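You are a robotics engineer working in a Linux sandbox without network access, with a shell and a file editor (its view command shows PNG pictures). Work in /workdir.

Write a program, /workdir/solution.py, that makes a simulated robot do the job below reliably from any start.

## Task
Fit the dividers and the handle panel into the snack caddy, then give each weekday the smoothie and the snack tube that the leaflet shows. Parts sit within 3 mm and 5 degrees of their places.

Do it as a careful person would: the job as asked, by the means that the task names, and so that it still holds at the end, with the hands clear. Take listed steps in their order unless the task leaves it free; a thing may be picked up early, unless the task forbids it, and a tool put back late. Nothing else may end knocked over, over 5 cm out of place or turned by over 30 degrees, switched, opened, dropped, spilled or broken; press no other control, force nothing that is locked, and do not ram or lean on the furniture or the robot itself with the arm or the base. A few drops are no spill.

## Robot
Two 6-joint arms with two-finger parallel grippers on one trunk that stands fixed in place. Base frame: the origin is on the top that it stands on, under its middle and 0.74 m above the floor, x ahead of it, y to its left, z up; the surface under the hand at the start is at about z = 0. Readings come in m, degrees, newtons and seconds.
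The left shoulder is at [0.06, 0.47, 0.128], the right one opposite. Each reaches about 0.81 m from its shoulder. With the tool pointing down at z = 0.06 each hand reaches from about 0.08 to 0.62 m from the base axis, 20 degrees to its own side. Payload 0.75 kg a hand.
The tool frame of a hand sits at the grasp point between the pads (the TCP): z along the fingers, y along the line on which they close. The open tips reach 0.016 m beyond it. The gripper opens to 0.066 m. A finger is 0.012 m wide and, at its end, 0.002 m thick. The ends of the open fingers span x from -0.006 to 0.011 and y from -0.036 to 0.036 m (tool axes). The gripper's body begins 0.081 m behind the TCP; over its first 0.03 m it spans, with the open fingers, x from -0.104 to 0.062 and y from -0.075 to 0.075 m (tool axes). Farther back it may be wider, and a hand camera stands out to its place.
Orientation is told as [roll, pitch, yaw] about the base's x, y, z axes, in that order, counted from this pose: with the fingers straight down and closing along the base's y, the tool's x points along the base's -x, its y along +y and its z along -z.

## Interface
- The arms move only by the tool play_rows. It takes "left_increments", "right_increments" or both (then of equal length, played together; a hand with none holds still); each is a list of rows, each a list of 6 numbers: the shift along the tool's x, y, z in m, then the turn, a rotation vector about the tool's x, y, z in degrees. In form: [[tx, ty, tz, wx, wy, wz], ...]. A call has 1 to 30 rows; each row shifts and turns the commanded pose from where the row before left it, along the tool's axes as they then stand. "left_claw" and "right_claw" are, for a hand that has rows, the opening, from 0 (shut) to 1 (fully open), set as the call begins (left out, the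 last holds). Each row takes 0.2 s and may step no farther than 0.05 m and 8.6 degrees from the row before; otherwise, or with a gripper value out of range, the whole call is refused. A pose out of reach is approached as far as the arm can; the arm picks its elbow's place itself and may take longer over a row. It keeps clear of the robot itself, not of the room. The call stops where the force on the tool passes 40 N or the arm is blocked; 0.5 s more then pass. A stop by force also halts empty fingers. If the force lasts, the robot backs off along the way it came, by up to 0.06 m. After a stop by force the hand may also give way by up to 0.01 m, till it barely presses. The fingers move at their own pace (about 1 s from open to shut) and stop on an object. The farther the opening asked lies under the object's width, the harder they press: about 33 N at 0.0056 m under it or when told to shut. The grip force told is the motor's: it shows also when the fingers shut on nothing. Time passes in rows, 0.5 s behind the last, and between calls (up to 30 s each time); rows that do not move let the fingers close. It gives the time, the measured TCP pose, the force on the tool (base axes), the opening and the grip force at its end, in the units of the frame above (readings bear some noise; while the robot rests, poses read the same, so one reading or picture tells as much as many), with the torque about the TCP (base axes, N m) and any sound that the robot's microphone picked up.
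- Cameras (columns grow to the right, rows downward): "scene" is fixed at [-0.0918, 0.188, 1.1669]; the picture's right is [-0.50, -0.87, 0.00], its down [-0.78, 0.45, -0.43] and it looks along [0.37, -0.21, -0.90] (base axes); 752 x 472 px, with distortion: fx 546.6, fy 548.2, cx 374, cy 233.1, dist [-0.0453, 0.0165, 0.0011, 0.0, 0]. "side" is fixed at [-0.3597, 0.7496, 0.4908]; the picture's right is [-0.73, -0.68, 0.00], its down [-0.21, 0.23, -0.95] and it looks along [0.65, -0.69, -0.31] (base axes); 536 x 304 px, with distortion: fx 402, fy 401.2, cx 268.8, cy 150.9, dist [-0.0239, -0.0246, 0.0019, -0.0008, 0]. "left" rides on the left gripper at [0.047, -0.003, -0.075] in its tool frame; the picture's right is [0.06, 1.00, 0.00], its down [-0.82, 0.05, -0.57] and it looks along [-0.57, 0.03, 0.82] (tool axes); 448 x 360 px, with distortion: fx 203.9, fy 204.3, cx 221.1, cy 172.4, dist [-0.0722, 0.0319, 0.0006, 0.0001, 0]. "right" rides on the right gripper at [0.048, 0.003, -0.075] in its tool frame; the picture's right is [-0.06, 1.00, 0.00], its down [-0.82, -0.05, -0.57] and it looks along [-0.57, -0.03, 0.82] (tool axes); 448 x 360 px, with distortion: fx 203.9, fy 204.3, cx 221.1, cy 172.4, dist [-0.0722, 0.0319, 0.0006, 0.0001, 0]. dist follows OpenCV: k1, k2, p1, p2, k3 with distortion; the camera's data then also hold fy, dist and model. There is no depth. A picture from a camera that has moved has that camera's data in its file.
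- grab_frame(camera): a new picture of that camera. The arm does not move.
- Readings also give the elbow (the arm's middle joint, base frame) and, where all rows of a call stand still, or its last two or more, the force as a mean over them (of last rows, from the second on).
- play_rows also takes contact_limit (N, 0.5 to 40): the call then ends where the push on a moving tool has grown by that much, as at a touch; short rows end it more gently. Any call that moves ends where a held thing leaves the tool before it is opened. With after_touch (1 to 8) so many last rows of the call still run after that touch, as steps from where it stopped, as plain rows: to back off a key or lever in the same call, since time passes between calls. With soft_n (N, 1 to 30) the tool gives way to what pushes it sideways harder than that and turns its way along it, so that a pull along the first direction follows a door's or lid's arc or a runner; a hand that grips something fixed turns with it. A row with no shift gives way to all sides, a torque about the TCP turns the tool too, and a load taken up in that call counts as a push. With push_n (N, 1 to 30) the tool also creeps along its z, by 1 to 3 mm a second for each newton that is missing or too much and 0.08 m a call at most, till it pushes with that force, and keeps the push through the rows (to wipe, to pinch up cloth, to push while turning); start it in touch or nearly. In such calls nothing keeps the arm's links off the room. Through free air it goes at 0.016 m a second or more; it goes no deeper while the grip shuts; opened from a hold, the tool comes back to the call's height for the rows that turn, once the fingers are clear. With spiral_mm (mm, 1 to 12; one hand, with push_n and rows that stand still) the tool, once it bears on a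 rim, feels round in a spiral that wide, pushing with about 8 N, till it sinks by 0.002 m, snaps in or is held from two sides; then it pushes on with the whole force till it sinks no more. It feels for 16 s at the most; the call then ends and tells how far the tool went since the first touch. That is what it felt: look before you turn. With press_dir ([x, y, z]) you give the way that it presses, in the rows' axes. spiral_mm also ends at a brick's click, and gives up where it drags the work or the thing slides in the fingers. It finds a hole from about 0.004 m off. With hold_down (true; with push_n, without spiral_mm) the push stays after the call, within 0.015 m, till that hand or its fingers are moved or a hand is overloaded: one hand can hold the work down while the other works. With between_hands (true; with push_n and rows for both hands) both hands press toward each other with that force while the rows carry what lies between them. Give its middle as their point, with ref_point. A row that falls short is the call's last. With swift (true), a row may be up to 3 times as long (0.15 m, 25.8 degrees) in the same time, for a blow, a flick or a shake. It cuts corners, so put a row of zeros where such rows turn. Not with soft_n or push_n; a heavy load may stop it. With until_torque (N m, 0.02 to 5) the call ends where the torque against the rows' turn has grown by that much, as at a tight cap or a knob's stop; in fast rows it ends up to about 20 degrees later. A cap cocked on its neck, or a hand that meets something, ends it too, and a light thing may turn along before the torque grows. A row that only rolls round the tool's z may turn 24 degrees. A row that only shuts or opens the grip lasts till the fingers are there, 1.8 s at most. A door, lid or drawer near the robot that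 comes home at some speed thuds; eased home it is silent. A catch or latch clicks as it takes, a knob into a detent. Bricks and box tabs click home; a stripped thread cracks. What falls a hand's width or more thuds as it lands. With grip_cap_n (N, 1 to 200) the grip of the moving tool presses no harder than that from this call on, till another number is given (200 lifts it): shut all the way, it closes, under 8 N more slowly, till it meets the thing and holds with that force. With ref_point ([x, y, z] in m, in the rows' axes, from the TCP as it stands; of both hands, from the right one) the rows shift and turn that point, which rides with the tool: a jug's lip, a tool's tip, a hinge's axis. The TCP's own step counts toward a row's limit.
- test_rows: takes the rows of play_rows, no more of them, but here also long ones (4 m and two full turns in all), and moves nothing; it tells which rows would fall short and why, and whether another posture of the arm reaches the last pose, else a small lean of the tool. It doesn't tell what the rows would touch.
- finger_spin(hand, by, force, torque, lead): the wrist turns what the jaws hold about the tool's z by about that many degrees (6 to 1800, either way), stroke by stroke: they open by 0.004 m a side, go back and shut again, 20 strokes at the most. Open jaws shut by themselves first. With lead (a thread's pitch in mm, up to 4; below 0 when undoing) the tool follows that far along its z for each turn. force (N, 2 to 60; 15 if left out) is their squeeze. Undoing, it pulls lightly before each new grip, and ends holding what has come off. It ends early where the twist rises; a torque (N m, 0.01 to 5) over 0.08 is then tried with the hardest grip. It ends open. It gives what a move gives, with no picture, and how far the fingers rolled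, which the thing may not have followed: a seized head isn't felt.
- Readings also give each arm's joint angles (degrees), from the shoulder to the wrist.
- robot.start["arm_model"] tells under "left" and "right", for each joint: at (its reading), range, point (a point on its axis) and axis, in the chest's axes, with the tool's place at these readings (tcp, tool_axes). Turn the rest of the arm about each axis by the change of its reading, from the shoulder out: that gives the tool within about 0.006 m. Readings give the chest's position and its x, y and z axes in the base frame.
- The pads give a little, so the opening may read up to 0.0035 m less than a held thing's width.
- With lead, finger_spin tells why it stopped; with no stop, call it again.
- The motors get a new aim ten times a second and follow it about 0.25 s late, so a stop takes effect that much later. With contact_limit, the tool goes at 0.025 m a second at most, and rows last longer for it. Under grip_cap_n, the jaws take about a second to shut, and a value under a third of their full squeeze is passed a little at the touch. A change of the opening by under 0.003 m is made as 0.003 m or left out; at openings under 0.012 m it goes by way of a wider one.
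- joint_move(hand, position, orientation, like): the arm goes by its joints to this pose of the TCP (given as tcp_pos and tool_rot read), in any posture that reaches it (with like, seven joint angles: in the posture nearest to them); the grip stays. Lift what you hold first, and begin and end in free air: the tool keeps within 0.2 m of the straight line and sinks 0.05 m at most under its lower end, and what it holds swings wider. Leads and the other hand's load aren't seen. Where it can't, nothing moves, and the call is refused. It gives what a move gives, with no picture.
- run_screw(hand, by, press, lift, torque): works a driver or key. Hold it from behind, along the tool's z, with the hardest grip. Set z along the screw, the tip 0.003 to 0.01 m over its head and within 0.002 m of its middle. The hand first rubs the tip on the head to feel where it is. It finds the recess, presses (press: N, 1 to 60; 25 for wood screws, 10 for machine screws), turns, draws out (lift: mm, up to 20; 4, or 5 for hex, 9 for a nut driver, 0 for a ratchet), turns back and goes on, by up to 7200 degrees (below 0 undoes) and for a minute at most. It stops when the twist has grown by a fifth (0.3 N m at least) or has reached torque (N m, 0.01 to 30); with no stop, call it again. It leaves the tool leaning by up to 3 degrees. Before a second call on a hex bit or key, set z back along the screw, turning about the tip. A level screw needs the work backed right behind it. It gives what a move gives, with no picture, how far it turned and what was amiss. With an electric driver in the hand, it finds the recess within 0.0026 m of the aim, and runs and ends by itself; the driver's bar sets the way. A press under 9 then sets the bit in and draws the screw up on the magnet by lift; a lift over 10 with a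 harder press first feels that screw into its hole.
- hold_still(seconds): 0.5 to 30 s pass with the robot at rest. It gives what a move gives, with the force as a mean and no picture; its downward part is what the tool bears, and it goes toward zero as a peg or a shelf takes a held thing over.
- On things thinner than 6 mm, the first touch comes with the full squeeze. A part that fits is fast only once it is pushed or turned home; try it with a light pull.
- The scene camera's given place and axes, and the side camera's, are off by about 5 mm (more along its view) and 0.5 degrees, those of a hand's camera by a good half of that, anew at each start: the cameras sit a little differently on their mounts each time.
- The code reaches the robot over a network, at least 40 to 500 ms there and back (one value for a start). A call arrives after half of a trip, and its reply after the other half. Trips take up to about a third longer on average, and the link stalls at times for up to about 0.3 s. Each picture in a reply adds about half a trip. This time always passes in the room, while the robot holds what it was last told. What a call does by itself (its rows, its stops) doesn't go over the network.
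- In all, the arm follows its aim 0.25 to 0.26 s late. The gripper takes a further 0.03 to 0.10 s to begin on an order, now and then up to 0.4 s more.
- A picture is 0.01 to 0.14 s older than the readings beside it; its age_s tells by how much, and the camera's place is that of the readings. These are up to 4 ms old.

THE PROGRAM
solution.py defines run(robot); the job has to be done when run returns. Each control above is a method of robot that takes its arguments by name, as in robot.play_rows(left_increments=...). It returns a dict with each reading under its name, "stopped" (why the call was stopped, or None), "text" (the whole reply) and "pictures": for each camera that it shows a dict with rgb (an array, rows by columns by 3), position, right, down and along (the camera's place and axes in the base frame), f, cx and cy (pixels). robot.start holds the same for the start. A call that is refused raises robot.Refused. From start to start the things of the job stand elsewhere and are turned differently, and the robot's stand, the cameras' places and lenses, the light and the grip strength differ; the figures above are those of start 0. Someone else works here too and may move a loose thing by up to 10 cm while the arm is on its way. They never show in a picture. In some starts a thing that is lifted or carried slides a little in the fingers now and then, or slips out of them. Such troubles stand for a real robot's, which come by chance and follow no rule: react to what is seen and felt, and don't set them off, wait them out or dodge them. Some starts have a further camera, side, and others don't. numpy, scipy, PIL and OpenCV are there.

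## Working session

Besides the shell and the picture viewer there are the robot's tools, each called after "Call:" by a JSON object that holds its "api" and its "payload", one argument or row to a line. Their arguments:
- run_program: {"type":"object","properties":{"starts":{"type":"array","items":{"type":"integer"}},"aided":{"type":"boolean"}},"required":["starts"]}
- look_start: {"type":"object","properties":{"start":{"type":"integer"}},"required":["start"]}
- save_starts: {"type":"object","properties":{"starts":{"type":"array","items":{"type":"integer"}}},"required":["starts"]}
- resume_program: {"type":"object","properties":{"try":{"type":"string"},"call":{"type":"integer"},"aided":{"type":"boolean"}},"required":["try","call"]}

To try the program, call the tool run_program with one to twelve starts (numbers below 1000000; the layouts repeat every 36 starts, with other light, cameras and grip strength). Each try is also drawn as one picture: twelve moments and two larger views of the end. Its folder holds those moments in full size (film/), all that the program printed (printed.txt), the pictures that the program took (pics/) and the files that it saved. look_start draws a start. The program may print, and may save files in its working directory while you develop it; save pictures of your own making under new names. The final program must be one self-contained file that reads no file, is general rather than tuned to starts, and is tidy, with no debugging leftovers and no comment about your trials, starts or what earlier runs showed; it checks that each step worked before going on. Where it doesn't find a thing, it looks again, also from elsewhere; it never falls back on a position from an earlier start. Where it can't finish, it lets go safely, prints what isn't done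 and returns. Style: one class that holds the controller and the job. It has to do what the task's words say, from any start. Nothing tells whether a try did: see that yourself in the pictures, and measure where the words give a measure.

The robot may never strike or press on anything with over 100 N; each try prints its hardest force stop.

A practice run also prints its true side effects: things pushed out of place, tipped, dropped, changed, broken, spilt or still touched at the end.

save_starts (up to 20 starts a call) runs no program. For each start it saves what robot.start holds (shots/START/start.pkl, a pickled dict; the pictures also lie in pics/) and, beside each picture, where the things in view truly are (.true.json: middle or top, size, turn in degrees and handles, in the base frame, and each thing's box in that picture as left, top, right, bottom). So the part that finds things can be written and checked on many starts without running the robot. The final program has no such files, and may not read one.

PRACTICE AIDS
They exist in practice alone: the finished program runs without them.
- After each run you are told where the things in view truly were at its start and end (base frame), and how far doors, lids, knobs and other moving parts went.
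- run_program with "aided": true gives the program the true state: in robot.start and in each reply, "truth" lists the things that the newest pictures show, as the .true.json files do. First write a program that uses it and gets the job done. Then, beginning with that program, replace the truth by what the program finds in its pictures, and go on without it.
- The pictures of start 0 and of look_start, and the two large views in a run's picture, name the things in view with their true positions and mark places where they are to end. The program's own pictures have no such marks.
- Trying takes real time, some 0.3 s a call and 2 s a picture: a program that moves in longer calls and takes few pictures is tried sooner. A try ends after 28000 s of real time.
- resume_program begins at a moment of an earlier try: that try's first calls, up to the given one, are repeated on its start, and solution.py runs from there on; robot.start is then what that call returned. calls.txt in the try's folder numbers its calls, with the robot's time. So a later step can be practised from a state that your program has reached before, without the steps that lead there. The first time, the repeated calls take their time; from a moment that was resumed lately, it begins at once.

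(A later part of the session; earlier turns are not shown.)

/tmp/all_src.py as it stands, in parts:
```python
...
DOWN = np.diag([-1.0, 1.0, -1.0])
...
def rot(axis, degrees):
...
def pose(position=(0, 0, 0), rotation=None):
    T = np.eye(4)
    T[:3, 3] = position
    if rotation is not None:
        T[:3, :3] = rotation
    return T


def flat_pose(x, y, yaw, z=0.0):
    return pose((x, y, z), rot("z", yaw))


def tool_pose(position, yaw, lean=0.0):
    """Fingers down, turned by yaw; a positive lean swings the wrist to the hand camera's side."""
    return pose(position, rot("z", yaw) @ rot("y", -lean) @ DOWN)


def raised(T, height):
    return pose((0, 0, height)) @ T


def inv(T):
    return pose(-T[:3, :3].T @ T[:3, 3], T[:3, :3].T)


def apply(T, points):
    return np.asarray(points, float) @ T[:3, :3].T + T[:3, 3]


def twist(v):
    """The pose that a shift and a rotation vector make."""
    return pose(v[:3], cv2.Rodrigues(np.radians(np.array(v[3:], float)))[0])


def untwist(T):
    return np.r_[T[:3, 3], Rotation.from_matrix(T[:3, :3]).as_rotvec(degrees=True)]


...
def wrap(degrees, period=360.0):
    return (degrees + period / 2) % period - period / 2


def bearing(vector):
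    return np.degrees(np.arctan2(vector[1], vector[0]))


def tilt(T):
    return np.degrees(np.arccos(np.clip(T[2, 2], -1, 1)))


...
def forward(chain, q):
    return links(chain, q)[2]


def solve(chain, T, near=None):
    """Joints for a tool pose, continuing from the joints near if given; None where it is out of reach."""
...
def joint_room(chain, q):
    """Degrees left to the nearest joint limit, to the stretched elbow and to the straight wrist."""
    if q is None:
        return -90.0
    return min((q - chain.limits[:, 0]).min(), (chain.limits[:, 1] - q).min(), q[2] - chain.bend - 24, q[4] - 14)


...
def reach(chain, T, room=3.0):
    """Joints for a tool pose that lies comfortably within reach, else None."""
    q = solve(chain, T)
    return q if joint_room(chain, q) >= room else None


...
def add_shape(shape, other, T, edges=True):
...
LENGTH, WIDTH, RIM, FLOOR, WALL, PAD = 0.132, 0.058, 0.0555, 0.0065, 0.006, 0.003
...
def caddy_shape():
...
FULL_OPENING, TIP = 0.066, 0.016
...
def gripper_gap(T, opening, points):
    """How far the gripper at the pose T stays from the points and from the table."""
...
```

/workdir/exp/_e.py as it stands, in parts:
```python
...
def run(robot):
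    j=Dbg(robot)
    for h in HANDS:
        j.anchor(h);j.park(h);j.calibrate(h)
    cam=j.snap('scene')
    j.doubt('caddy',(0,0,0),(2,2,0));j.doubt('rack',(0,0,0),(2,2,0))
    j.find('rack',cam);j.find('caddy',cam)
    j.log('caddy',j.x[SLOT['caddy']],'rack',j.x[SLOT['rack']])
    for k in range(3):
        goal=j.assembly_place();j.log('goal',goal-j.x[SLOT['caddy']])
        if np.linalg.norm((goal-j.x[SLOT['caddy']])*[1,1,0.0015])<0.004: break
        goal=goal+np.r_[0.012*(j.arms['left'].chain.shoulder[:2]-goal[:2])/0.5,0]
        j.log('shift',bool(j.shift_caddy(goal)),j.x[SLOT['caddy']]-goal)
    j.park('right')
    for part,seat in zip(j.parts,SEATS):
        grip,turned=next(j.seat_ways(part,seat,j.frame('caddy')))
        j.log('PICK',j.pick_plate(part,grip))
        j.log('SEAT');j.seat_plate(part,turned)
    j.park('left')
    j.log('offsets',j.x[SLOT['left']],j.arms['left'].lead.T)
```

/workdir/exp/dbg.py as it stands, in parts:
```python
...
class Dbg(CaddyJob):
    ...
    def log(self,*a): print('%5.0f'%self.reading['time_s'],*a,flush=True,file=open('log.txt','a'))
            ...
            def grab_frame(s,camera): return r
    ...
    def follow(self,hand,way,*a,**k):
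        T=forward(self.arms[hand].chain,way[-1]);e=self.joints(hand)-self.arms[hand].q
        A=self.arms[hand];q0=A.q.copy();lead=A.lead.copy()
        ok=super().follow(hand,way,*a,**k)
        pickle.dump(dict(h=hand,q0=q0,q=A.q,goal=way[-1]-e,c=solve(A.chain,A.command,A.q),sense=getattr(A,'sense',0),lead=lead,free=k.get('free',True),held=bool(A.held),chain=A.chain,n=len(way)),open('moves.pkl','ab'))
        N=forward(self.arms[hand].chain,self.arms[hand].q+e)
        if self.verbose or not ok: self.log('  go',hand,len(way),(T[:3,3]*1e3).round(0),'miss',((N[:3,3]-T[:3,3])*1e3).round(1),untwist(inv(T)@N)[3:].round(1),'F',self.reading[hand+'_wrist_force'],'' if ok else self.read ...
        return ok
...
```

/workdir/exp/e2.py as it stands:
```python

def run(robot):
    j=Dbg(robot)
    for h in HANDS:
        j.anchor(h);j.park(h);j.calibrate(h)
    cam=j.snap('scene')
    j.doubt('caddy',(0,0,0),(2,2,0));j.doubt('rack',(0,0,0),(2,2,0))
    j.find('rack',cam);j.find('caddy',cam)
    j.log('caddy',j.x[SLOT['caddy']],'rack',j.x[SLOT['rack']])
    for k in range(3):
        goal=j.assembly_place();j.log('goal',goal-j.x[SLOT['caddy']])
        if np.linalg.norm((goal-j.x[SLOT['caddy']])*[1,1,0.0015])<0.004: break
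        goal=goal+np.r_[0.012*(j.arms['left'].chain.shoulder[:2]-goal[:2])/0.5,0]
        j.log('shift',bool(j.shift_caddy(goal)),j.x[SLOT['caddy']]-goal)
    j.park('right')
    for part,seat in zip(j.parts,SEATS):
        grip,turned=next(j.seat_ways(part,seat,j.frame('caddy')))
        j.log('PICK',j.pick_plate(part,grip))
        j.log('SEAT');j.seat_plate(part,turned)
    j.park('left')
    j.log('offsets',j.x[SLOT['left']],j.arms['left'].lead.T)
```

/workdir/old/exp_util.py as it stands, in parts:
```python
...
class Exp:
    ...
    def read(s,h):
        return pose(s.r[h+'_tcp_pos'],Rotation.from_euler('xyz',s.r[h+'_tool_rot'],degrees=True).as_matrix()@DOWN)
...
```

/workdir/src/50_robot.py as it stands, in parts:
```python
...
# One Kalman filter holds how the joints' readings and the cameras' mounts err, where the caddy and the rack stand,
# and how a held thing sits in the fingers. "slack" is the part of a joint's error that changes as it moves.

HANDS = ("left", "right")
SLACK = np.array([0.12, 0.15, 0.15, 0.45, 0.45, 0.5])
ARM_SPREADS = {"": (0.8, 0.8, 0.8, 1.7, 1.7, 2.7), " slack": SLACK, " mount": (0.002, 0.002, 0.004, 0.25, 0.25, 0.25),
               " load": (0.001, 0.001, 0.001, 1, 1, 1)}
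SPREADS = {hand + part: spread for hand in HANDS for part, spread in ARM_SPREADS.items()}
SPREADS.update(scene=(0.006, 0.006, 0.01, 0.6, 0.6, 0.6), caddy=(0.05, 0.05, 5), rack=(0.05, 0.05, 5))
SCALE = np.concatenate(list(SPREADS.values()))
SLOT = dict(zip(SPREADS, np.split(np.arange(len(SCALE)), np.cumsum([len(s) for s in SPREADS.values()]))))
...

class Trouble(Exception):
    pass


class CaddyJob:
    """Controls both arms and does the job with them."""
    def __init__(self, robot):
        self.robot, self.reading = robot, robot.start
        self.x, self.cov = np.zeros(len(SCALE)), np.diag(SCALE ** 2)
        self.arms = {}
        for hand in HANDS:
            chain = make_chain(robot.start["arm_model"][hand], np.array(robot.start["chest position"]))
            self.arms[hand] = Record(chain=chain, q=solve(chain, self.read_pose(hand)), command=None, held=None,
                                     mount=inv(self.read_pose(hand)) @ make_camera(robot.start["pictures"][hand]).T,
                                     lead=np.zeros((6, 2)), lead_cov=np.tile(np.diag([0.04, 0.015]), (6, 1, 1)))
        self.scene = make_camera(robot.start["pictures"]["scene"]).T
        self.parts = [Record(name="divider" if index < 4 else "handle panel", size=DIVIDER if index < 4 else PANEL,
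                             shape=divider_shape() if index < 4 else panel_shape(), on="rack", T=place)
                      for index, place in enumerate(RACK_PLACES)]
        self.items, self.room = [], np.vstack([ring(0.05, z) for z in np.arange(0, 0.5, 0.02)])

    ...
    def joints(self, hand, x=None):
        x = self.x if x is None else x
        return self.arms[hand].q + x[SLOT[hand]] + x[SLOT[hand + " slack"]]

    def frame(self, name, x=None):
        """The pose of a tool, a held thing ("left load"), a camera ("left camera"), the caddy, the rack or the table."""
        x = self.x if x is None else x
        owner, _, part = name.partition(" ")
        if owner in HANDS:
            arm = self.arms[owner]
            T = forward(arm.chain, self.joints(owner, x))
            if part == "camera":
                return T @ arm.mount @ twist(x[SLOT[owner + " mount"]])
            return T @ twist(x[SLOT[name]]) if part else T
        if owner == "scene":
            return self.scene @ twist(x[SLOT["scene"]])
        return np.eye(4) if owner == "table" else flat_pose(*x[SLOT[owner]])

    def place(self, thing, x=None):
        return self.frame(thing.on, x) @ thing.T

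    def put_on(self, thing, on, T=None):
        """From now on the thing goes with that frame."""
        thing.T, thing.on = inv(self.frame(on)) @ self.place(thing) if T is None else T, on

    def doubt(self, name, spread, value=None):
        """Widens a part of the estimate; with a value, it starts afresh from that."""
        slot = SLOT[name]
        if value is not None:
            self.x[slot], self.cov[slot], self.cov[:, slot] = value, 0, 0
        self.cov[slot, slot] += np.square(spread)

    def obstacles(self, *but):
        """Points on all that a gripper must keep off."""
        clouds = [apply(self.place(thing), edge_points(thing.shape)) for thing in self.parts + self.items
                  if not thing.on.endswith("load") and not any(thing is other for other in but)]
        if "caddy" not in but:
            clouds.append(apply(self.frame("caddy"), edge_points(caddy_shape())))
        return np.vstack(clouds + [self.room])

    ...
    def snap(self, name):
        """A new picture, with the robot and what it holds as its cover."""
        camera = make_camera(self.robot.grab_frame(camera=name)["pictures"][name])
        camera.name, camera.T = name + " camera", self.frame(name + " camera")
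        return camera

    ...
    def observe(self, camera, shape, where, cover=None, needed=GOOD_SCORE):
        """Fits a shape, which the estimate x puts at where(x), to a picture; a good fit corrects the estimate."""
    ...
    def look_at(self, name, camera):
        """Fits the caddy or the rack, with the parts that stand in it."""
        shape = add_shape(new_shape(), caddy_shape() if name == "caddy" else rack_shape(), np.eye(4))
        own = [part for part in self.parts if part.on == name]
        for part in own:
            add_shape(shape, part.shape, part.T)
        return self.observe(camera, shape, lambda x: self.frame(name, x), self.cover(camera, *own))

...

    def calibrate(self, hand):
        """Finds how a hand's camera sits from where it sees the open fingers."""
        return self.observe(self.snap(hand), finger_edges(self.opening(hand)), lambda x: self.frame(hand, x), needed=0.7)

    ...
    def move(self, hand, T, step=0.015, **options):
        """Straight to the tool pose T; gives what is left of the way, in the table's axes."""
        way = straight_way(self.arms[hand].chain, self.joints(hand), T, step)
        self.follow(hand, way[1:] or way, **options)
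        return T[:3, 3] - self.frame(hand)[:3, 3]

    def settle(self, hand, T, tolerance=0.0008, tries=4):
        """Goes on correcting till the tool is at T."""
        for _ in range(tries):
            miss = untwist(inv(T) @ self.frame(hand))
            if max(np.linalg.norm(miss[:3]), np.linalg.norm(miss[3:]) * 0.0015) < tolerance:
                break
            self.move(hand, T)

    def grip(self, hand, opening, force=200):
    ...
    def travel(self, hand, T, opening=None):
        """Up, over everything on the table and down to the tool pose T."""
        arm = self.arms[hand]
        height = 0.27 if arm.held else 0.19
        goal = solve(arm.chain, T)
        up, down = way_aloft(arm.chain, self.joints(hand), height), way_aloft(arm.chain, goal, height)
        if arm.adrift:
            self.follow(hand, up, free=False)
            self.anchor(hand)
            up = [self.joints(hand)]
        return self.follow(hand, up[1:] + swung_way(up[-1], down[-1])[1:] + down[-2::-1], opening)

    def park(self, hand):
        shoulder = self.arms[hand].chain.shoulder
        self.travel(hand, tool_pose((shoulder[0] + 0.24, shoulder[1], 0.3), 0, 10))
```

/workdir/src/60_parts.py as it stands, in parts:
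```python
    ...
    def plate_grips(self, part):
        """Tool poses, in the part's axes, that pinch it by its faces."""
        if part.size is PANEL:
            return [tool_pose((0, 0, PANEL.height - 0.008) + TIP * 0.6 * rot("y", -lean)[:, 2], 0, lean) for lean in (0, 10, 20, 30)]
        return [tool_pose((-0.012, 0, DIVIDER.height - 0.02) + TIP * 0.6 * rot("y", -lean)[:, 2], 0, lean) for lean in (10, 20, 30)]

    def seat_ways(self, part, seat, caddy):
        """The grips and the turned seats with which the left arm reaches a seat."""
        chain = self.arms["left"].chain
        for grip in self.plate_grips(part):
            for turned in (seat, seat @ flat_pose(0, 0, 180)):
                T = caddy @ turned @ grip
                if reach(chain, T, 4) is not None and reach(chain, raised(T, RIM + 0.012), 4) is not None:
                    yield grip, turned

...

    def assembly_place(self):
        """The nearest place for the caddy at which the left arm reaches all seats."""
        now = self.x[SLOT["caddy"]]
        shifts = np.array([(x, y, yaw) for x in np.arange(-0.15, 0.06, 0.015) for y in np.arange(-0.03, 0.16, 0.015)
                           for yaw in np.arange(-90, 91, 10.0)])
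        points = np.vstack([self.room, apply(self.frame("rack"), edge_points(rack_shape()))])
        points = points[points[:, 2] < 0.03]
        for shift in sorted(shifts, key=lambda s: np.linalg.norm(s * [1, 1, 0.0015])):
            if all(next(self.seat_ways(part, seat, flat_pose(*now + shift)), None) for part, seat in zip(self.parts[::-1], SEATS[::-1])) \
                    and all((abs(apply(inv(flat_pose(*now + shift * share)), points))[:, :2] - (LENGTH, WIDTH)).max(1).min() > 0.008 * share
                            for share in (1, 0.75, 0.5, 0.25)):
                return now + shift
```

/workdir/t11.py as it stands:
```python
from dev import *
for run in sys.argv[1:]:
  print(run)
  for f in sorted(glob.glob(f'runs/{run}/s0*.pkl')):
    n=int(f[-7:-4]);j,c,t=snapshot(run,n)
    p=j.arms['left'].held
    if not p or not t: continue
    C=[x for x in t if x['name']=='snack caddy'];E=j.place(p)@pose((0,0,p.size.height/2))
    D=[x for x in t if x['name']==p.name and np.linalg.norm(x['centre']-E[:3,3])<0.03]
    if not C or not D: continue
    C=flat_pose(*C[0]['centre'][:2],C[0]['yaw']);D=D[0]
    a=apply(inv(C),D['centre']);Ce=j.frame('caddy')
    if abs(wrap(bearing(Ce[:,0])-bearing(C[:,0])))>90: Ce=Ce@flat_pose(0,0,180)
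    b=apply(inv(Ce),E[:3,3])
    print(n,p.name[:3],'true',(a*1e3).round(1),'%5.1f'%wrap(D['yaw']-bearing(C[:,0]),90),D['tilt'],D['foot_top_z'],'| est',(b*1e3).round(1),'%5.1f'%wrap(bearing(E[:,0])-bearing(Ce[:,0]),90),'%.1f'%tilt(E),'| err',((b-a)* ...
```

View /workdir/v/a.png

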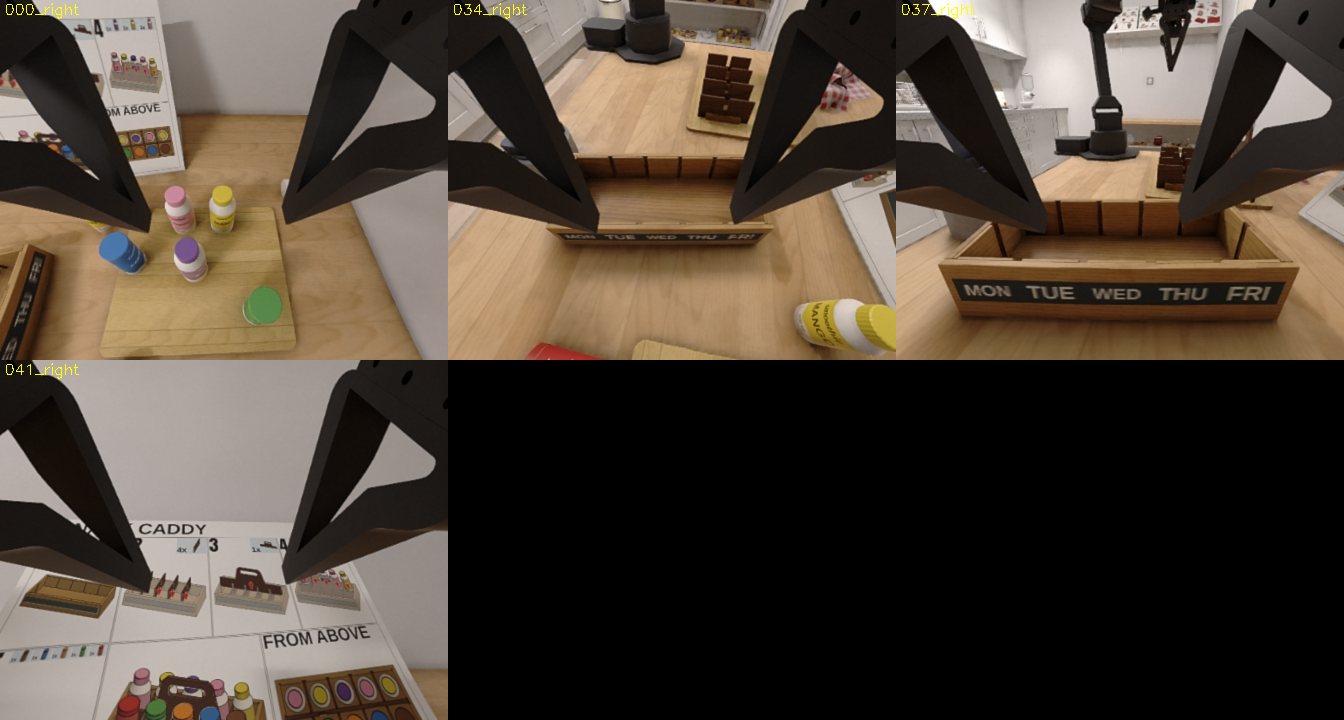

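```bash
cd /workdir; python3 - <<'EOF'
s=open('src/50_robot.py').read()
s=s.replace('''ARM_SPREADS = {"": (0.8, 0.8, 0.8, 1.7, 1.7, 2.7), " slack": SLACK, " mount": (0.002, 0.002, 0.004, 0.25, 0.25, 0.25),
               " load": (0.001, 0.001, 0.001, 1, 1, 1)}''','''ARM_SPREADS = {"": (0.8, 0.8, 0.8, 1.7, 1.7, 2.7), " slack": SLACK, " mount": (0.002, 0.002, 0.004, 0.25, 0.25, 0.25)}''')
s=s.replace('''caddy=(0.05, 0.05, 5), rack=(0.05, 0.05, 5))''','''caddy=(0.05, 0.05, 5), rack=(0.05, 0.05, 5),
               focus=(0.001, 0.001, 0.001, 1, 1, 1))''')
s=s.replace('''# and how a held thing sits in the fingers.''','''# and how the one thing in focus lies off its noted pose.''')
s=s.replace('''

class Trouble(Exception):
    pass
''','')
a=s.index('    def frame(self');b=s.index('    def doubt(')
s=s[:a]+'''    def frame(self, name, x=None):
        """The pose of a tool ("left"), a camera ("left camera"), the caddy, the rack or the table."""
        x = self.x if x is None else x
        owner, _, camera = name.partition(" ")
        if owner in HANDS:
            T = forward(self.arms[owner].chain, self.joints(owner, x))
            return T @ self.arms[owner].mount @ twist(x[SLOT[owner + " mount"]]) if camera else T
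        if owner == "scene":
            return self.scene @ twist(x[SLOT["scene"]])
        return np.eye(4) if owner == "table" else flat_pose(*x[SLOT[owner]])

    def place(self, thing, x=None):
        """A thing's pose T is noted in the frame that it is on."""
        x = self.x if x is None else x
        T = self.frame(thing.on, x) @ thing.T
        return T @ twist(x[SLOT["focus"]]) if thing is self.focus else T

    def attend(self, thing, spread, on=None, T=None):
        """Makes a thing the one in focus, with that spread; it may go with another frame from now on."""
        if self.focus:
            self.focus.T = self.focus.T @ twist(self.x[SLOT["focus"]])
        self.doubt("focus", spread, np.zeros(6))
        self.focus, on = thing, on or thing.on
        thing.T, thing.on = inv(self.frame(on)) @ self.place(thing) if T is None else T, on

    def held(self, hand):
        return next((thing for thing in self.parts + self.items if thing.on == hand), None)

'''+s[b:]
s=s.replace('not thing.on.endswith("load")','thing.on not in HANDS').replace('command=None, held=None,','command=None,').replace('0.27 if arm.held else','0.27 if self.held(hand) else')
s=s.replace("        self.items, self.room = [],","        self.focus = None\n        self.items, self.room = [],")
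s=s.replace('''    def settle(self, hand, T, tolerance=0.0008, tries=4):
        """Goes on correcting till the tool is at T."""
        for _ in range(tries):
            miss = untwist(inv(T) @ self.frame(hand))
            if max(np.linalg.norm(miss[:3]), np.linalg.norm(miss[3:]) * 0.0015) < tolerance:
                break
            self.move(hand, T)
''','''    def settle(self, hand, T, tolerance=0.0009, tries=3):
        """Goes on correcting till the tool is at T; its height matters less."""
        for _ in range(tries):
            now = self.frame(hand)
            shift, turn = (now - T)[:3, 3] * [1, 1, 0.35], untwist(inv(T) @ now)[3:]
            if max(np.linalg.norm(shift), np.linalg.norm(turn) * 0.0014) < tolerance:
                break
            self.move(hand, T)
''')
s=s.replace('''    def calibrate(self''','''    def look_at_focus(self, camera):
        cover = add_shape(self.cover(camera, self.focus), caddy_shape(), inv(self.frame(camera.name)) @ self.frame("caddy"))
        return self.observe(camera, self.focus.shape, lambda x: self.place(self.focus, x), cover)

    def viewpoint(self, hand, target, azimuth, elevation, distance):
        """The tool pose from which the hand's camera sees the target, clear of the fingers, along that azimuth."""
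        view = rot("z", azimuth) @ rot("y", elevation)[:, 0]
        T = tool_pose(np.subtract(target, distance * view), azimuth, 75 - elevation)
        return T @ pose(-self.arms[hand].mount[:3, 3])

    def calibrate(self''')
open('src/50_robot.py','w').write(s)

s=open('src/60_parts.py').read()
a=s.index('    def seat_ways(');b=s.index('    def assembly_place')
s=s[:a]+'''    def seat_plan(self, part, seat, caddy):
        """The best grip, and the seat turned to suit it, with which the left arm reaches a seat; or None."""
        chain, plans = self.arms["left"].chain, []
        for grip in self.plate_grips(part):
            for turned in (seat, seat @ flat_pose(0, 0, 180)):
                ends = [solve(chain, raised(caddy @ turned @ grip, height)) for height in (0, RIM + 0.01)]
                room = min(joint_room(chain, q) for q in ends)
                if room > 4:
                    plans.append((min(room, 25) - 0.5 * tilt(grip @ pose(rotation=DOWN)), grip, turned))
        return max(plans, key=lambda plan: plan[0])[1:] if plans else None

    def post_observer(self):
        """Puts the right hand's camera where it sees the faces of both the dividers and the panel."""
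        chain, (x, y, yaw) = self.arms["right"].chain, self.x[SLOT["caddy"]]
        ahead, points = bearing((x, y) - chain.shoulder[:2]), self.obstacles()
        for azimuth in sorted(yaw + np.add.outer([0, 90, 180, 270], [30, 45, 60]).ravel(), key=lambda a: abs(wrap(a - ahead))):
            T = self.viewpoint("right", (x, y, 0.07), azimuth, 36, 0.33)
            if reach(chain, T) is not None and gripper_gap(T, FULL_OPENING, points) > 0.02:
                return self.travel("right", T, FULL_OPENING)

    def pick_plate(self, part, grip):
        hand, arm = "left", self.arms["left"]
        points = self.obstacles(part)
        options = [part.T @ flat_pose(0, 0, flip) for flip in (0, 180)]
        options = [T for T in options if reach(arm.chain, self.frame(part.on) @ T @ grip) is not None]
        self.attend(part, np.zeros(6), T=max(options, key=lambda T: gripper_gap(self.frame(part.on) @ T @ grip, 0.025, points)))
        self.travel(hand, raised(self.place(part) @ grip, 0.05), 0.025)
        self.look_at("rack", self.snap(hand))
        self.settle(hand, raised(self.place(part) @ grip, 0.03), 0.002)
        self.look_at("rack", self.snap(hand))
        self.move(hand, self.place(part) @ grip)
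        self.settle(hand, self.place(part) @ grip, 0.0012)
        width = self.grip(hand, 0)
        askew = untwist(inv(self.frame(hand) @ inv(grip)) @ self.place(part))
        self.attend(part, (0.002, 0.0002, 0.002, 0.2, 1.5, 0.25), hand, inv(grip) @ twist(askew * [1, 0, 1, 0, 1, 0]))
        self.move(hand, raised(self.frame(hand), 0.03), 0.008, free=False)
        return width

    def over(self, hand, seat, height):
        """The tool pose that puts the held thing that high over its seat in the caddy."""
        return raised(self.frame("caddy") @ seat, height) @ inv(self.place(self.held(hand))) @ self.frame(hand)

    def watch(self, names):
        """Looks at the caddy and at the plate in focus."""
        self.doubt("caddy", (0.001, 0.001, 0.5))
        self.doubt("focus", (0.002, 0.0001, 0.002, 0.1, 3, 0.1))
        for name in names:
            camera = self.snap(name)
            self.look_at("caddy", camera)
            if name == "right":
                self.look_at_focus(camera)

    def heights(self, part, seat):
        """How high the two lower corners of a plate are over its seat."""
        corners = [(side * part.size.length, 0, 0) for side in (-1, 1)]
        return apply(inv(self.frame("caddy") @ seat) @ self.place(part), corners)[:, 2]

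    def seat_plate(self, part, seat):
        hand = "left"
        depth = RIM - FLOOR
        self.travel(hand, self.over(hand, seat, depth + 0.014))
        for attempt in range(6):
            self.watch(HANDS)
            self.settle(hand, self.over(hand, seat, depth + 0.005))
            self.watch(HANDS)
            self.settle(hand, self.over(hand, seat, depth + 0.004))
            self.move(hand, self.over(hand, seat, depth - 0.009), 0.002, free=False)
            self.watch(["right"])
            self.log("heights", self.heights(part, seat) * 1e3)
            if self.heights(part, seat).max() < depth - 0.004:
                break
            self.move(hand, raised(self.frame(hand), 0.014), free=False)
        self.move(hand, self.over(hand, seat, -0.002), 0.004, free=False)
        self.watch(["right"])
        self.log("heights", self.heights(part, seat) * 1e3)
        self.grip(hand, 0.02)
        self.attend(part, np.zeros(6), "caddy", seat)
        self.move(hand, raised(self.frame(hand), 0.05))

'''+s[b:]
s=s.replace("all(next(self.seat_ways(part, seat, flat_pose(*now + shift)), None) for","all(self.seat_plan(part, seat, flat_pose(*now + shift)) for")
s=s.replace('''        own = [part for part in self.parts if part.on == name]''','XX')
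open('src/60_parts.py','w').write(s)
s=open('exp/dbg.py').read()
s=s.replace("held=bool(A.held)","held=bool(self.held(hand))")
open('exp/dbg.py','w').write(s)
s=open('exp/e2.py').read()
s=s.replace("    j.park('right')\n","""    tr=[t for t in j.robot.grab_frame(camera='scene')['truth'] if t['name'].split()[-1] in('tube','smoothie')]
    ch=j.arms['right'].chain
    j.grip('right',0.066)
    for k,t in enumerate(tr):
        c=np.array(t['centre']);az=bearing(c[:2]-ch.shoulder[:2])
        for T in [j.viewpoint('right',c+[0,0,0.02],az+d,el,0.2) for el in ((50,65,80) if k%2 else (75,)) for d in(0,30,-30)]:
            if reach(ch,T) is not None and np.hypot(*(T[:2,3]-ch.shoulder[:2]))>0.19 and T[1,3]>-0.52 and T[2,3]>0.14 and T[0,3]<0.42:
                j.travel('right',T);j.snap('right');break
    j.post_observer()
""")
s=s.replace("next(j.seat_ways(part,seat,j.frame('caddy')))","j.seat_plan(part,seat,j.frame('caddy'))")
open('exp/e2.py','w').write(s)
s=open('t11.py').read()
s=s.replace("j.arms['left'].held","j.held('left')")
open('t11.py','w').write(s)
EOF
cat exp/dbg.py exp/e2.py > exp/_e.py; ./mk.sh exp/_e.py
```

```text
1103 solution.py
```

Call:
{"api": "run_program", "payload": {
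  "starts": [2,7,10,13],
  "aided": true
}}

```text
start 2: the program ran to its end; ended at 234 s after 152 calls; force stops 0; side effects: none; picture: runs/011_start2/film.png
truly, at the start (base frame, m): snack caddy middle [0.309, -0.027, 0.028], turned -18.0 degrees; divider middle [0.293, 0.342, 0.034], turned 0.0 degrees; divider middle [0.293, 0.282, 0.034], turned 0.0 degrees; divider middle [0.293, 0.222, 0.034], turned 0.0 degrees; divider middle [0.293, 0.162, 0.034], turned 0.0 degrees; handle panel middle [0.408, 0.252, 0.072], turned -90.0 degrees; strawberry smoothie middle [0.378, -0.314, 0.059], turned -179.0 degrees; mango smoothie middle [0.333, -0.249, 0.059], turned -96.0 degrees; blueberry smoothie middle [0.408, -0.249, 0.059], turned -87.0 degrees; strawberry smoothie middle [0.382, -0.467, 0.059], turned -111.0 degrees; mango smoothie middle [0.408, -0.381, 0.059], turned -69.0 degrees; raisin tube middle [0.058, -0.259, 0.041], turned 28.0 degrees; pistachio tube middle [0.345, -0.392, 0.05], turned 70.0 degrees; apricot tube middle [0.255, -0.345, 0.05], turned 168.0 degrees; cashew tube middle [0.319, -0.321, 0.05], turned -57.0 degrees; almond tube middle [0.258, -0.249, 0.05], turned -108.0 degrees
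truly, at the end (base frame, m): snack caddy middle [0.31, -0.027, 0.028], turned -17.0 degrees; divider middle [0.382, -0.049, 0.031], turned -107.0 degrees; divider middle [0.335, -0.035, 0.031], turned -107.0 degrees; divider middle [0.287, -0.02, 0.031], turned -107.0 degrees; divider middle [0.239, -0.005, 0.031], turned -107.0 degrees; handle panel middle [0.311, -0.027, 0.069], turned 163.0 degrees; strawberry smoothie middle [0.378, -0.314, 0.059], turned -179.0 degrees; mango smoothie middle [0.333, -0.249, 0.059], turned -96.0 degrees; blueberry smoothie middle [0.408, -0.249, 0.059], turned -87.0 degrees; strawberry smoothie middle [0.382, -0.467, 0.059], turned -111.0 degrees; mango smoothie middle [0.408, -0.381, 0.059], turned -69.0 degrees; raisin tube middle [0.058, -0.259, 0.041], turned 28.0 degrees; pistachio tube middle [0.345, -0.392, 0.05], turned 70.0 degrees; apricot tube middle [0.255, -0.345, 0.05], turned 168.0 degrees; cashew tube middle [0.319, -0.321, 0.05], turned -57.0 degrees; almond tube middle [0.258, -0.249, 0.05], turned -108.0 degrees

start 7: the program ran to its end; ended at 323 s after 215 calls; force stops 0; side effects: none; picture: runs/011_start7/film.png
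truly, at the start (base frame, m): snack caddy middle [0.296, -0.058, 0.028], turned -18.0 degrees; divider middle [0.231, 0.334, 0.034], turned 21.0 degrees; divider middle [0.252, 0.278, 0.034], turned 21.0 degrees; divider middle [0.274, 0.222, 0.034], turned 21.0 degrees; divider middle [0.296, 0.167, 0.034], turned 21.0 degrees; handle panel middle [0.37, 0.292, 0.072], turned -69.0 degrees; strawberry smoothie middle [0.408, -0.315, 0.059], turned -105.0 degrees; mango smoothie middle [0.333, -0.249, 0.059], turned -96.0 degrees; blueberry smoothie middle [0.466, -0.153, 0.019], turned 175.0 degrees; strawberry smoothie middle [0.385, -0.451, 0.059], turned -3.0 degrees; mango smoothie middle [0.408, -0.381, 0.059], turned -69.0 degrees; raisin tube middle [0.116, -0.327, 0.041], turned 108.0 degrees; pistachio tube middle [0.296, -0.419, 0.05], turned 9.0 degrees; apricot tube middle [0.17, -0.31, 0.041], turned -9.0 degrees; cashew tube middle [0.333, -0.315, 0.05], turned -100.0 degrees; almond tube middle [0.248, -0.23, 0.05], turned 58.0 degrees
truly, at the end (base frame, m): snack caddy middle [0.297, -0.059, 0.028], turned -19.0 degrees; divider middle [0.369, -0.083, 0.031], turned -109.0 degrees; divider middle [0.321, -0.067, 0.031], turned -109.0 degrees; divider middle [0.274, -0.051, 0.031], turned -109.0 degrees; divider middle [0.227, -0.035, 0.031], turned -109.0 degrees; handle panel middle [0.298, -0.059, 0.069], turned 161.0 degrees; strawberry smoothie middle [0.408, -0.315, 0.059], turned -105.0 degrees; mango smoothie middle [0.333, -0.249, 0.059], turned -96.0 degrees; blueberry smoothie middle [0.466, -0.153, 0.019], turned 175.0 degrees; strawberry smoothie middle [0.385, -0.451, 0.059], turned -3.0 degrees; mango smoothie middle [0.408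, -0.381, 0.059], turned -69.0 degrees; raisin tube middle [0.116, -0.327, 0.041], turned 108.0 degrees; pistachio tube middle [0.296, -0.419, 0.05], turned 9.0 degrees; apricot tube middle [0.17, -0.31, 0.041], turned -9.0 degrees; cashew tube middle [0.333, -0.315, 0.05], turned -100.0 degrees; almond tube middle [0.248, -0.23, 0.05], turned 58.0 degrees

start 10: the program ran to its end; ended at 243 s after 160 calls; force stops 0; side effects: none; picture: runs/011_start10/film.png
truly, at the start (base frame, m): snack caddy middle [0.274, -0.041, 0.028], turned 6.0 degrees; divider middle [0.293, 0.342, 0.034], turned 0.0 degrees; divider middle [0.293, 0.282, 0.034], turned 0.0 degrees; divider middle [0.293, 0.222, 0.034], turned 0.0 degrees; divider middle [0.293, 0.162, 0.034], turned 0.0 degrees; handle panel middle [0.408, 0.252, 0.072], turned -90.0 degrees; strawberry smoothie middle [0.272, -0.414, 0.059], turned 129.0 degrees; mango smoothie middle [0.324, -0.23, 0.059], turned -162.0 degrees; blueberry smoothie middle [0.37, -0.14, 0.02], turned -178.0 degrees; strawberry smoothie middle [0.427, -0.563, 0.019], turned 3.0 degrees; mango smoothie middle [0.514, -0.312, 0.019], turned 89.0 degrees; raisin tube middle [0.102, -0.314, 0.041], turned 6.0 degrees; pistachio tube middle [0.333, -0.381, 0.05], turned -84.0 degrees; apricot tube middle [0.174, -0.265, 0.041], turned 147.0 degrees; cashew tube middle [0.227, -0.17, 0.041], turned 118.0 degrees; almond tube middle [0.258, -0.249, 0.05], turned -108.0 degrees
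truly, at the end (base frame, m): snack caddy middle [0.268, -0.039, 0.028], turned -5.0 degrees; divider middle [0.343, -0.045, 0.031], turned -94.0 degrees; divider middle [0.293, -0.04, 0.031], turned -95.0 degrees; divider middle [0.243, -0.036, 0.031], turned -94.0 degrees; divider middle [0.193, -0.032, 0.031], turned -95.0 degrees; handle panel middle [0.267, -0.039, 0.069], turned 175.0 degrees; strawberry smoothie middle [0.272, -0.414, 0.059], turned 129.0 degrees; mango smoothie middle [0.324, -0.23, 0.059], turned -162.0 degrees; blueberry smoothie middle [0.321, -0.153, 0.02], turned 0.0 degrees; strawberry smoothie middle [0.427, -0.563, 0.019], turned 3.0 degrees; mango smoothie middle [0.514, -0.312, 0.019], turned 89.0 degrees; raisin tube middle [0.102, -0.314, 0.041], turned 6.0 degrees; pistachio tube middle [0.333, -0.381, 0.05], turned -84.0 degrees; apricot tube middle [0.174, -0.265, 0.041], turned 147.0 degrees; cashew tube middle [0.227, -0.17, 0.041], turned 118.0 degrees; almond tube middle [0.258, -0.249, 0.05], turned -108.0 degrees

start 13: the program ran to its end; ended at 455 s after 398 calls; force stops 1, the hardest at 40 N; side effects: none; picture: runs/011_start13/film.png
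truly, at the start (base frame, m): snack caddy middle [0.239, -0.056, 0.028], turned 63.0 degrees; divider middle [0.293, 0.342, 0.034], turned 0.0 degrees; divider middle [0.293, 0.282, 0.034], turned 0.0 degrees; divider middle [0.293, 0.222, 0.034], turned 0.0 degrees; divider middle [0.293, 0.162, 0.034], turned 0.0 degrees; handle panel middle [0.408, 0.252, 0.072], turned -90.0 degrees; strawberry smoothie middle [0.442, -0.176, 0.05], turned 1.0 degrees; mango smoothie middle [0.333, -0.249, 0.059], turned -96.0 degrees; blueberry smoothie middle [0.423, -0.281, 0.059], turned 130.0 degrees; strawberry smoothie middle [0.424, -0.467, 0.059], turned 82.0 degrees; mango smoothie middle [0.435, -0.399, 0.059], turned -152.0 degrees; raisin tube middle [0.085, -0.272, 0.041], turned 167.0 degrees; pistachio tube middle [0.349, -0.382, 0.05], turned 173.0 degrees; apricot tube middle [0.235, -0.404, 0.05], turned -93.0 degrees; cashew tube middle [0.347, -0.319, 0.05], turned 76.0 degrees; almond tube middle [0.172, -0.238, 0.018], turned -87.0 degrees
truly, at the end (base frame, m): snack caddy middle [0.258, -0.082, 0.028], turned 65.0 degrees; divider middle [0.288, -0.013, 0.031], turned -25.0 degrees; divider middle [0.267, -0.059, 0.064], turned -25.0 degrees; divider middle [0.259, -0.08, 0.025], turned -25.0 degrees; divider middle [0.234, -0.137, 0.033], turned -18.0 degrees; handle panel middle [0.244, -0.087, 0.118], turned 64.0 degrees; strawberry smoothie middle [0.442, -0.176, 0.05], turned 1.0 degrees; mango smoothie middle [0.333, -0.255, 0.059], turned -95.0 degrees; blueberry smoothie middle [0.423, -0.285, 0.059], turned 131.0 degrees; strawberry smoothie middle [0.429, -0.471, 0.059], turned 84.0 degrees; mango smoothie middle [0.438, -0.403, 0.059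], turned -150.0 degrees; raisin tube middle [0.085, -0.272, 0.041], turned 167.0 degrees; pistachio tube middle [0.352, -0.388, 0.05], turned 174.0 degrees; apricot tube middle [0.238, -0.413, 0.05], turned -92.0 degrees; cashew tube middle [0.348, -0.325, 0.05], turned 78.0 degrees; almond tube middle [0.172, -0.238, 0.018], turned -87.0 degrees
```

```bash
cd /workdir; for s in 2 7 10 13; do echo == $s; grep -E "heights|FAILED|goal|shift" runs/011_start$s/log.txt | cut -c1-60 | tr -s ' ' | tr '\n' ';'; echo; done; python3 t11.py 011_start7 011_start13 | awk 'NR%4==1 || /start/' | head -30
```

```text
== 2
 6 goal [-0. 0. 0.]; 74 heights [41.78 41.49]; 77 heights [-1.61 -0.93]; 105 heights [39.62 39.89]; 108 heights [-0.39 0.06]; 145 heights [36.8 38.94]; 148 heights [0.74 0.27]; 185 heights [36.23 35.65]; 188 heights [-1.52 -0.02]; 222 heights [41.86 44.14]; 226 heights [-1.38 0.42];
== 7
 7 goal [-0. 0. 0.]; 65 obs 15 right camera FAILED [0. 0. 0.] [0. 0. 0.]; 70 obs 17 right camera FAILED [0. 0. 0.] [0. 0. 0.]; 73 obs 18 right camera FAILED [0. 0. 0.] [0. 0. 0.]; 73 heights [42.29 42.42]; 77 obs 19 right camera FAILED [0. 0. 0.] [0. 0. 0.]; 77 heights [ 0. -0.25]; 105 obs 23 right camera FAILED [0. 0. 0.] [0. 0. 0.]; 109 obs 25 right camera FAILED [0. 0. 0.] [0. 0. 0.]; 115 obs 26 right camera FAILED [0. 0. 0.] [0. 0. 0.]; 115 heights [40.46 40.21]; 118 obs 27 right camera FAILED [0. 0. 0.] [0. 0. 0.]; 118 heights [0.6 0.08]; 160 heights [38.86 43.75]; 164 obs 35 right camera FAILED [0. 0. 0.] [0. 0. 0.]; 164 heights [-1.2 -1.11]; 208 heights [45.74 44.51]; 218 heights [47.1 41.66]; 229 heights [47.81 48.04]; 238 heights [49.85 49.66]; 248 heights [42.61 41.01]; 252 heights [11.34 10.19]; 298 heights [37.14 48.22]; 310 heights [42.8 43.78]; 314 heights [-1.48 -1.41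];
== 10
 6 goal [ -0. 0. -10.]; 22 shift True [ 0. -0. 1.16]; 22 goal [-0. 0. 0.]; 75 obs 16 right camera FAILED [0. 0. 0.] [0. 0. 0.]; 85 obs 19 right camera FAILED [0. 0. 0.] [0. 0. 0.]; 85 heights [41.55 41.78]; 88 heights [0.79 2.31]; 112 obs 24 right camera FAILED [0. 0. 0.] [0. 0. 0.]; 114 obs 26 right camera FAILED [0. 0. 0.] [0. 0. 0.]; 117 obs 27 right camera FAILED [0. 0. 0.] [0. 0. 0.]; 117 heights [40.18 40.11]; 120 obs 28 right camera FAILED [0. 0. 0.] [0. 0. 0.]; 120 heights [-0.62 -0.93]; 146 obs 32 right camera FAILED [0. 0. 0.] [0. 0. 0.]; 148 obs 34 right camera FAILED [0. 0. 0.] [0. 0. 0.]; 151 obs 35 right camera FAILED [0. 0. 0.] [0. 0. 0.]; 151 heights [44.72 45.2 ]; 152 obs 37 right camera FAILED [0. 0. 0.] [0. 0. 0.]; 155 obs 39 right camera FAILED [0. 0. 0.] [0. 0. 0.]; 158 obs 40 right camera FAILED [0. 0. 0.] [0. 0. 0.]; 158 heights [44.29 44.49]; 161 obs 41 right camera FAILED [0. 0. 0.] [0. 0. 0.]; 161 heights [-0.17 0.14]; 192 heights [40.02 40.64]; 195 heights [-1.11 -0.6 ]; 231 heights [35.82 35.22]; 234 heights [-0.53 -0.86];
== 13
 7 goal [-0. 0. 0.]; 72 heights [36.47 46.67]; 79 heights [38.04 46.93]; 89 heights [43.38 46.59]; 97 heights [45.11 46.61]; 104 heights [34.44 46.02]; 114 heights [32.83 46.68]; 118 heights [18.79 45.46]; 152 heights [37.7 48.03]; 164 heights [41.36 48.29]; 174 heights [31.85 47.91]; 185 heights [41.33 48.15]; 197 heights [42.8 47.58]; 207 heights [41.76 47.69]; 211 obs 77 right camera FAILED [0. 0. 0.] [0. 0. 0.]; 211 heights [15.9 18.39]; 248 heights [44.98 47.65]; 249 obs 86 right camera FAILED [0. 0. 0.] [0. 0. 0.]; 252 obs 88 right camera FAILED [0. 0. 0.] [0. 0. 0.]; 255 heights [45.09 48.29]; 256 obs 91 right camera FAILED [0. 0. 0.] [0. 0. 0.]; 260 obs 93 right camera FAILED [0. 0. 0.] [0. 0. 0.]; 265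 obs 94 right camera FAILED [0. 0. 0.] [0. 0. 0.]; 265 heights [39.43 45.82]; 275 heights [33.76 53.19]; 284 heights [35.95 37.62]; 287 heights [ 8.95 23.51]; 317 obs 110 left camera FAILED [0. 0. 0.] [0. 0. 0.]; 323 heights [49.26 40.26]; 335 heights [41.34 39.03]; 338 obs 118 right camera FAILED [0. 0. 0.] [0. 0. 0.]; 338 heights [-0.75 -0.32]; 380 heights [70.56 41.41]; 392 heights [76.67 40.69]; 405 heights [70.99 47.84]; 417 heights [67.57 45.97]; 422 obs 143 left camera FAILED [0. 0. 0.] [0. 0. 0.]; 429 heights [55.61 57.27]; 430 obs 146 left camera FAILED [0. 0. 0.] [0. 0. 0.]; 434 obs 148 left camera FAILED [0. 0. 0.] [0. 0. 0.]; 440 heights [51.94 59.08]; 444 heights [51.84 59.16];
011_start7
17 div true [-74.6  -0.1  84. ]   0.0 0 [0.06, 0.109] | est [-74.4  -0.4  84.7]  -0.1 0.1 | err [ 0.3 -0.4  0.7]
23 div true [-26.3  -3.3  99. ]  -1.0 0 [0.074, 0.124] | est [-27.1  -3.4  98.1]  -0.4 0.6 | err [-0.8 -0.1 -0.9]
27 div true [-24.3   0.5  32. ]   0.0 0 [0.008, 0.057] | est [-26.4  -0.1  31.3]   0.1 0.3 | err [-2.  -0.6 -0.7]
33 div true [25.6  2.  85. ]  -1.0 1 [0.06, 0.109] | est [25.   0.  84.3]  -0.2 0.5 | err [-0.6 -2.  -0.7]
39 div true [ 73.1  -3.4 101. ]  -1.0 0 [0.076, 0.126] | est [ 72.4  -4.1 100.7]  -1.1 0.2 | err [-0.7 -0.7 -0.3]
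43 div true [74.6  4.5 87. ]   0.0 7 [0.057, 0.117] | est [74.   0.4 87.9]  -0.2 1.0 | err [-0.6 -4.1  0.9]
47 div true [76.2  3.  73. ]   0.0 9 [0.042, 0.105] | est [75.4 -2.2 74.9]   0.1 0.5 | err [-0.8 -5.2  1.9]
51 div true [74.6  7.7 84. ]   0.0 5 [0.055, 0.113] | est [74.8  0.5 84.7]   0.1 0.2 | err [ 0.3 -7.2  0.7]
55 div true [76.2  6.1 85. ]   0.0 1 [0.06, 0.111] | est [75.6  0.3 85.7]   0.2 0.3 | err [-0.6 -5.8  0.7]
59 div true [72.   5.8 94. ]  -1.0 3 [0.066, 0.121] | est [72.4  0.  96.1]  -0.4 0.4 | err [ 0.4 -5.8  2.1]
63 div true [75.3 -0.5 42. ]   0.0 0 [0.017, 0.066] | est [76.4 -2.7 41.3]   0.5 0.7 | err [ 1.1 -2.1 -0.7]
69 han true [  0.   0. 123.]  -1.0 0 [0.06, 0.186] | est [  0.3   0.2 121.8]  -0.4 0.2 | err [ 0.3  0.2 -1.2]
73 han true [  0.   0. 123.]  -1.0 1 [0.06, 0.185] | est [  0.4   0.8 122.5]   0.1 0.3 | err [ 0.4  0.8 -0.5]
011_start13
17 div true [-75.1  -4.6  89. ]   0.0 0 [0.065, 0.114] | est [-74.3  -0.9  88.5]   0.3 0.3 | err [ 0.8  3.6 -0.5]
21 div true [-75.6  -3.7  85. ]   0.0 1 [0.06, 0.11] | est [-74.7   0.6  84. ]  -0.0 0.1 | err [ 0.9  4.3 -1. ]
25 div true [-75.1  -2.4  90. ]   0.0 5 [0.062, 0.119] | est [-74.4   2.9  87.3]   0.1 4.8 | err [ 0.7  5.3 -2.7]
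29 div true [-79.6  -6.9  94. ]   0.0 1 [0.068, 0.12] | est [-76.4  -0.7  90.5]   0.2 1.9 | err [ 3.2  6.2 -3.5]
33 div true [-77.3  -4.6  80. ]   0.0 1 [0.056, 0.105] | est [-75.9   0.4  77.4]  -0.2 0.6 | err [ 1.5  5.1 -2.6]
37 div true [-77.3  -4.6  88. ]   0.0 1 [0.063, 0.113] | est [-75.4   0.5  85.6]  -0.3 0.6 | err [ 1.9  5.1 -2.4]
41 div true [-76.9  -5.5  80. ]   0.0 4 [0.052, 0.108] | est [-74.8  -0.1  76.2]   0.1 6.2 | err [ 2.1  5.4 -3.8]
47 div true [-27.7  -2.9  95. ]   0.0 0 [0.07, 0.12] | est [-26.7  -1.8  94.7]  -0.0 0.2 | err [ 1.1  1.1 -0.3]
51 div true [-24.6  -2.4  76. ]   1.0 6 [0.046, 0.105] | est [-24.    1.6  73. ]   0.1 0.1 | err [ 0.6  4.  -3. ]
55 div true [-26.8  -4.7  86. ]   0.0 1 [0.06, 0.111] | est [-26.5  -0.3  84.8]  -0.2 0.0 | err [ 0.3  4.4 -1.2]
59 div true [-25.5  -5.1  88. ]   0.0 1 [0.062, 0.113] | est [-25.1  -0.7  86.6]  -0.1 0.2 | err [ 0.4  4.4 -1.4]
63 div true [-24.6  -0.2  85. ]   0.0 9 [0.053, 0.117] | est [-23.3   4.7  82.9]  -0.0 8.7 | err [ 1.3  4.8 -2.1]
67 div true [-25.   -1.5  89. ]   1.0 3 [0.062, 0.116] | est [-22.8   2.7  86.8]   0.1 3.5 | err [ 2.2  4.2 -2.2]
71 div true [-29.5  -1.6  79. ]   1.0 1 [0.053, 0.105] | est [-26.9   2.5  76.7]  -0.3 0.4 | err [ 2.6  4.1 -2.3]
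75 div true [-28.6  -1.1  79. ]   1.0 1 [0.053, 0.105] | est [-26.9   2.4  77. ]  -0.2 3.0 | err [ 1.8  3.5 -2. ]
```

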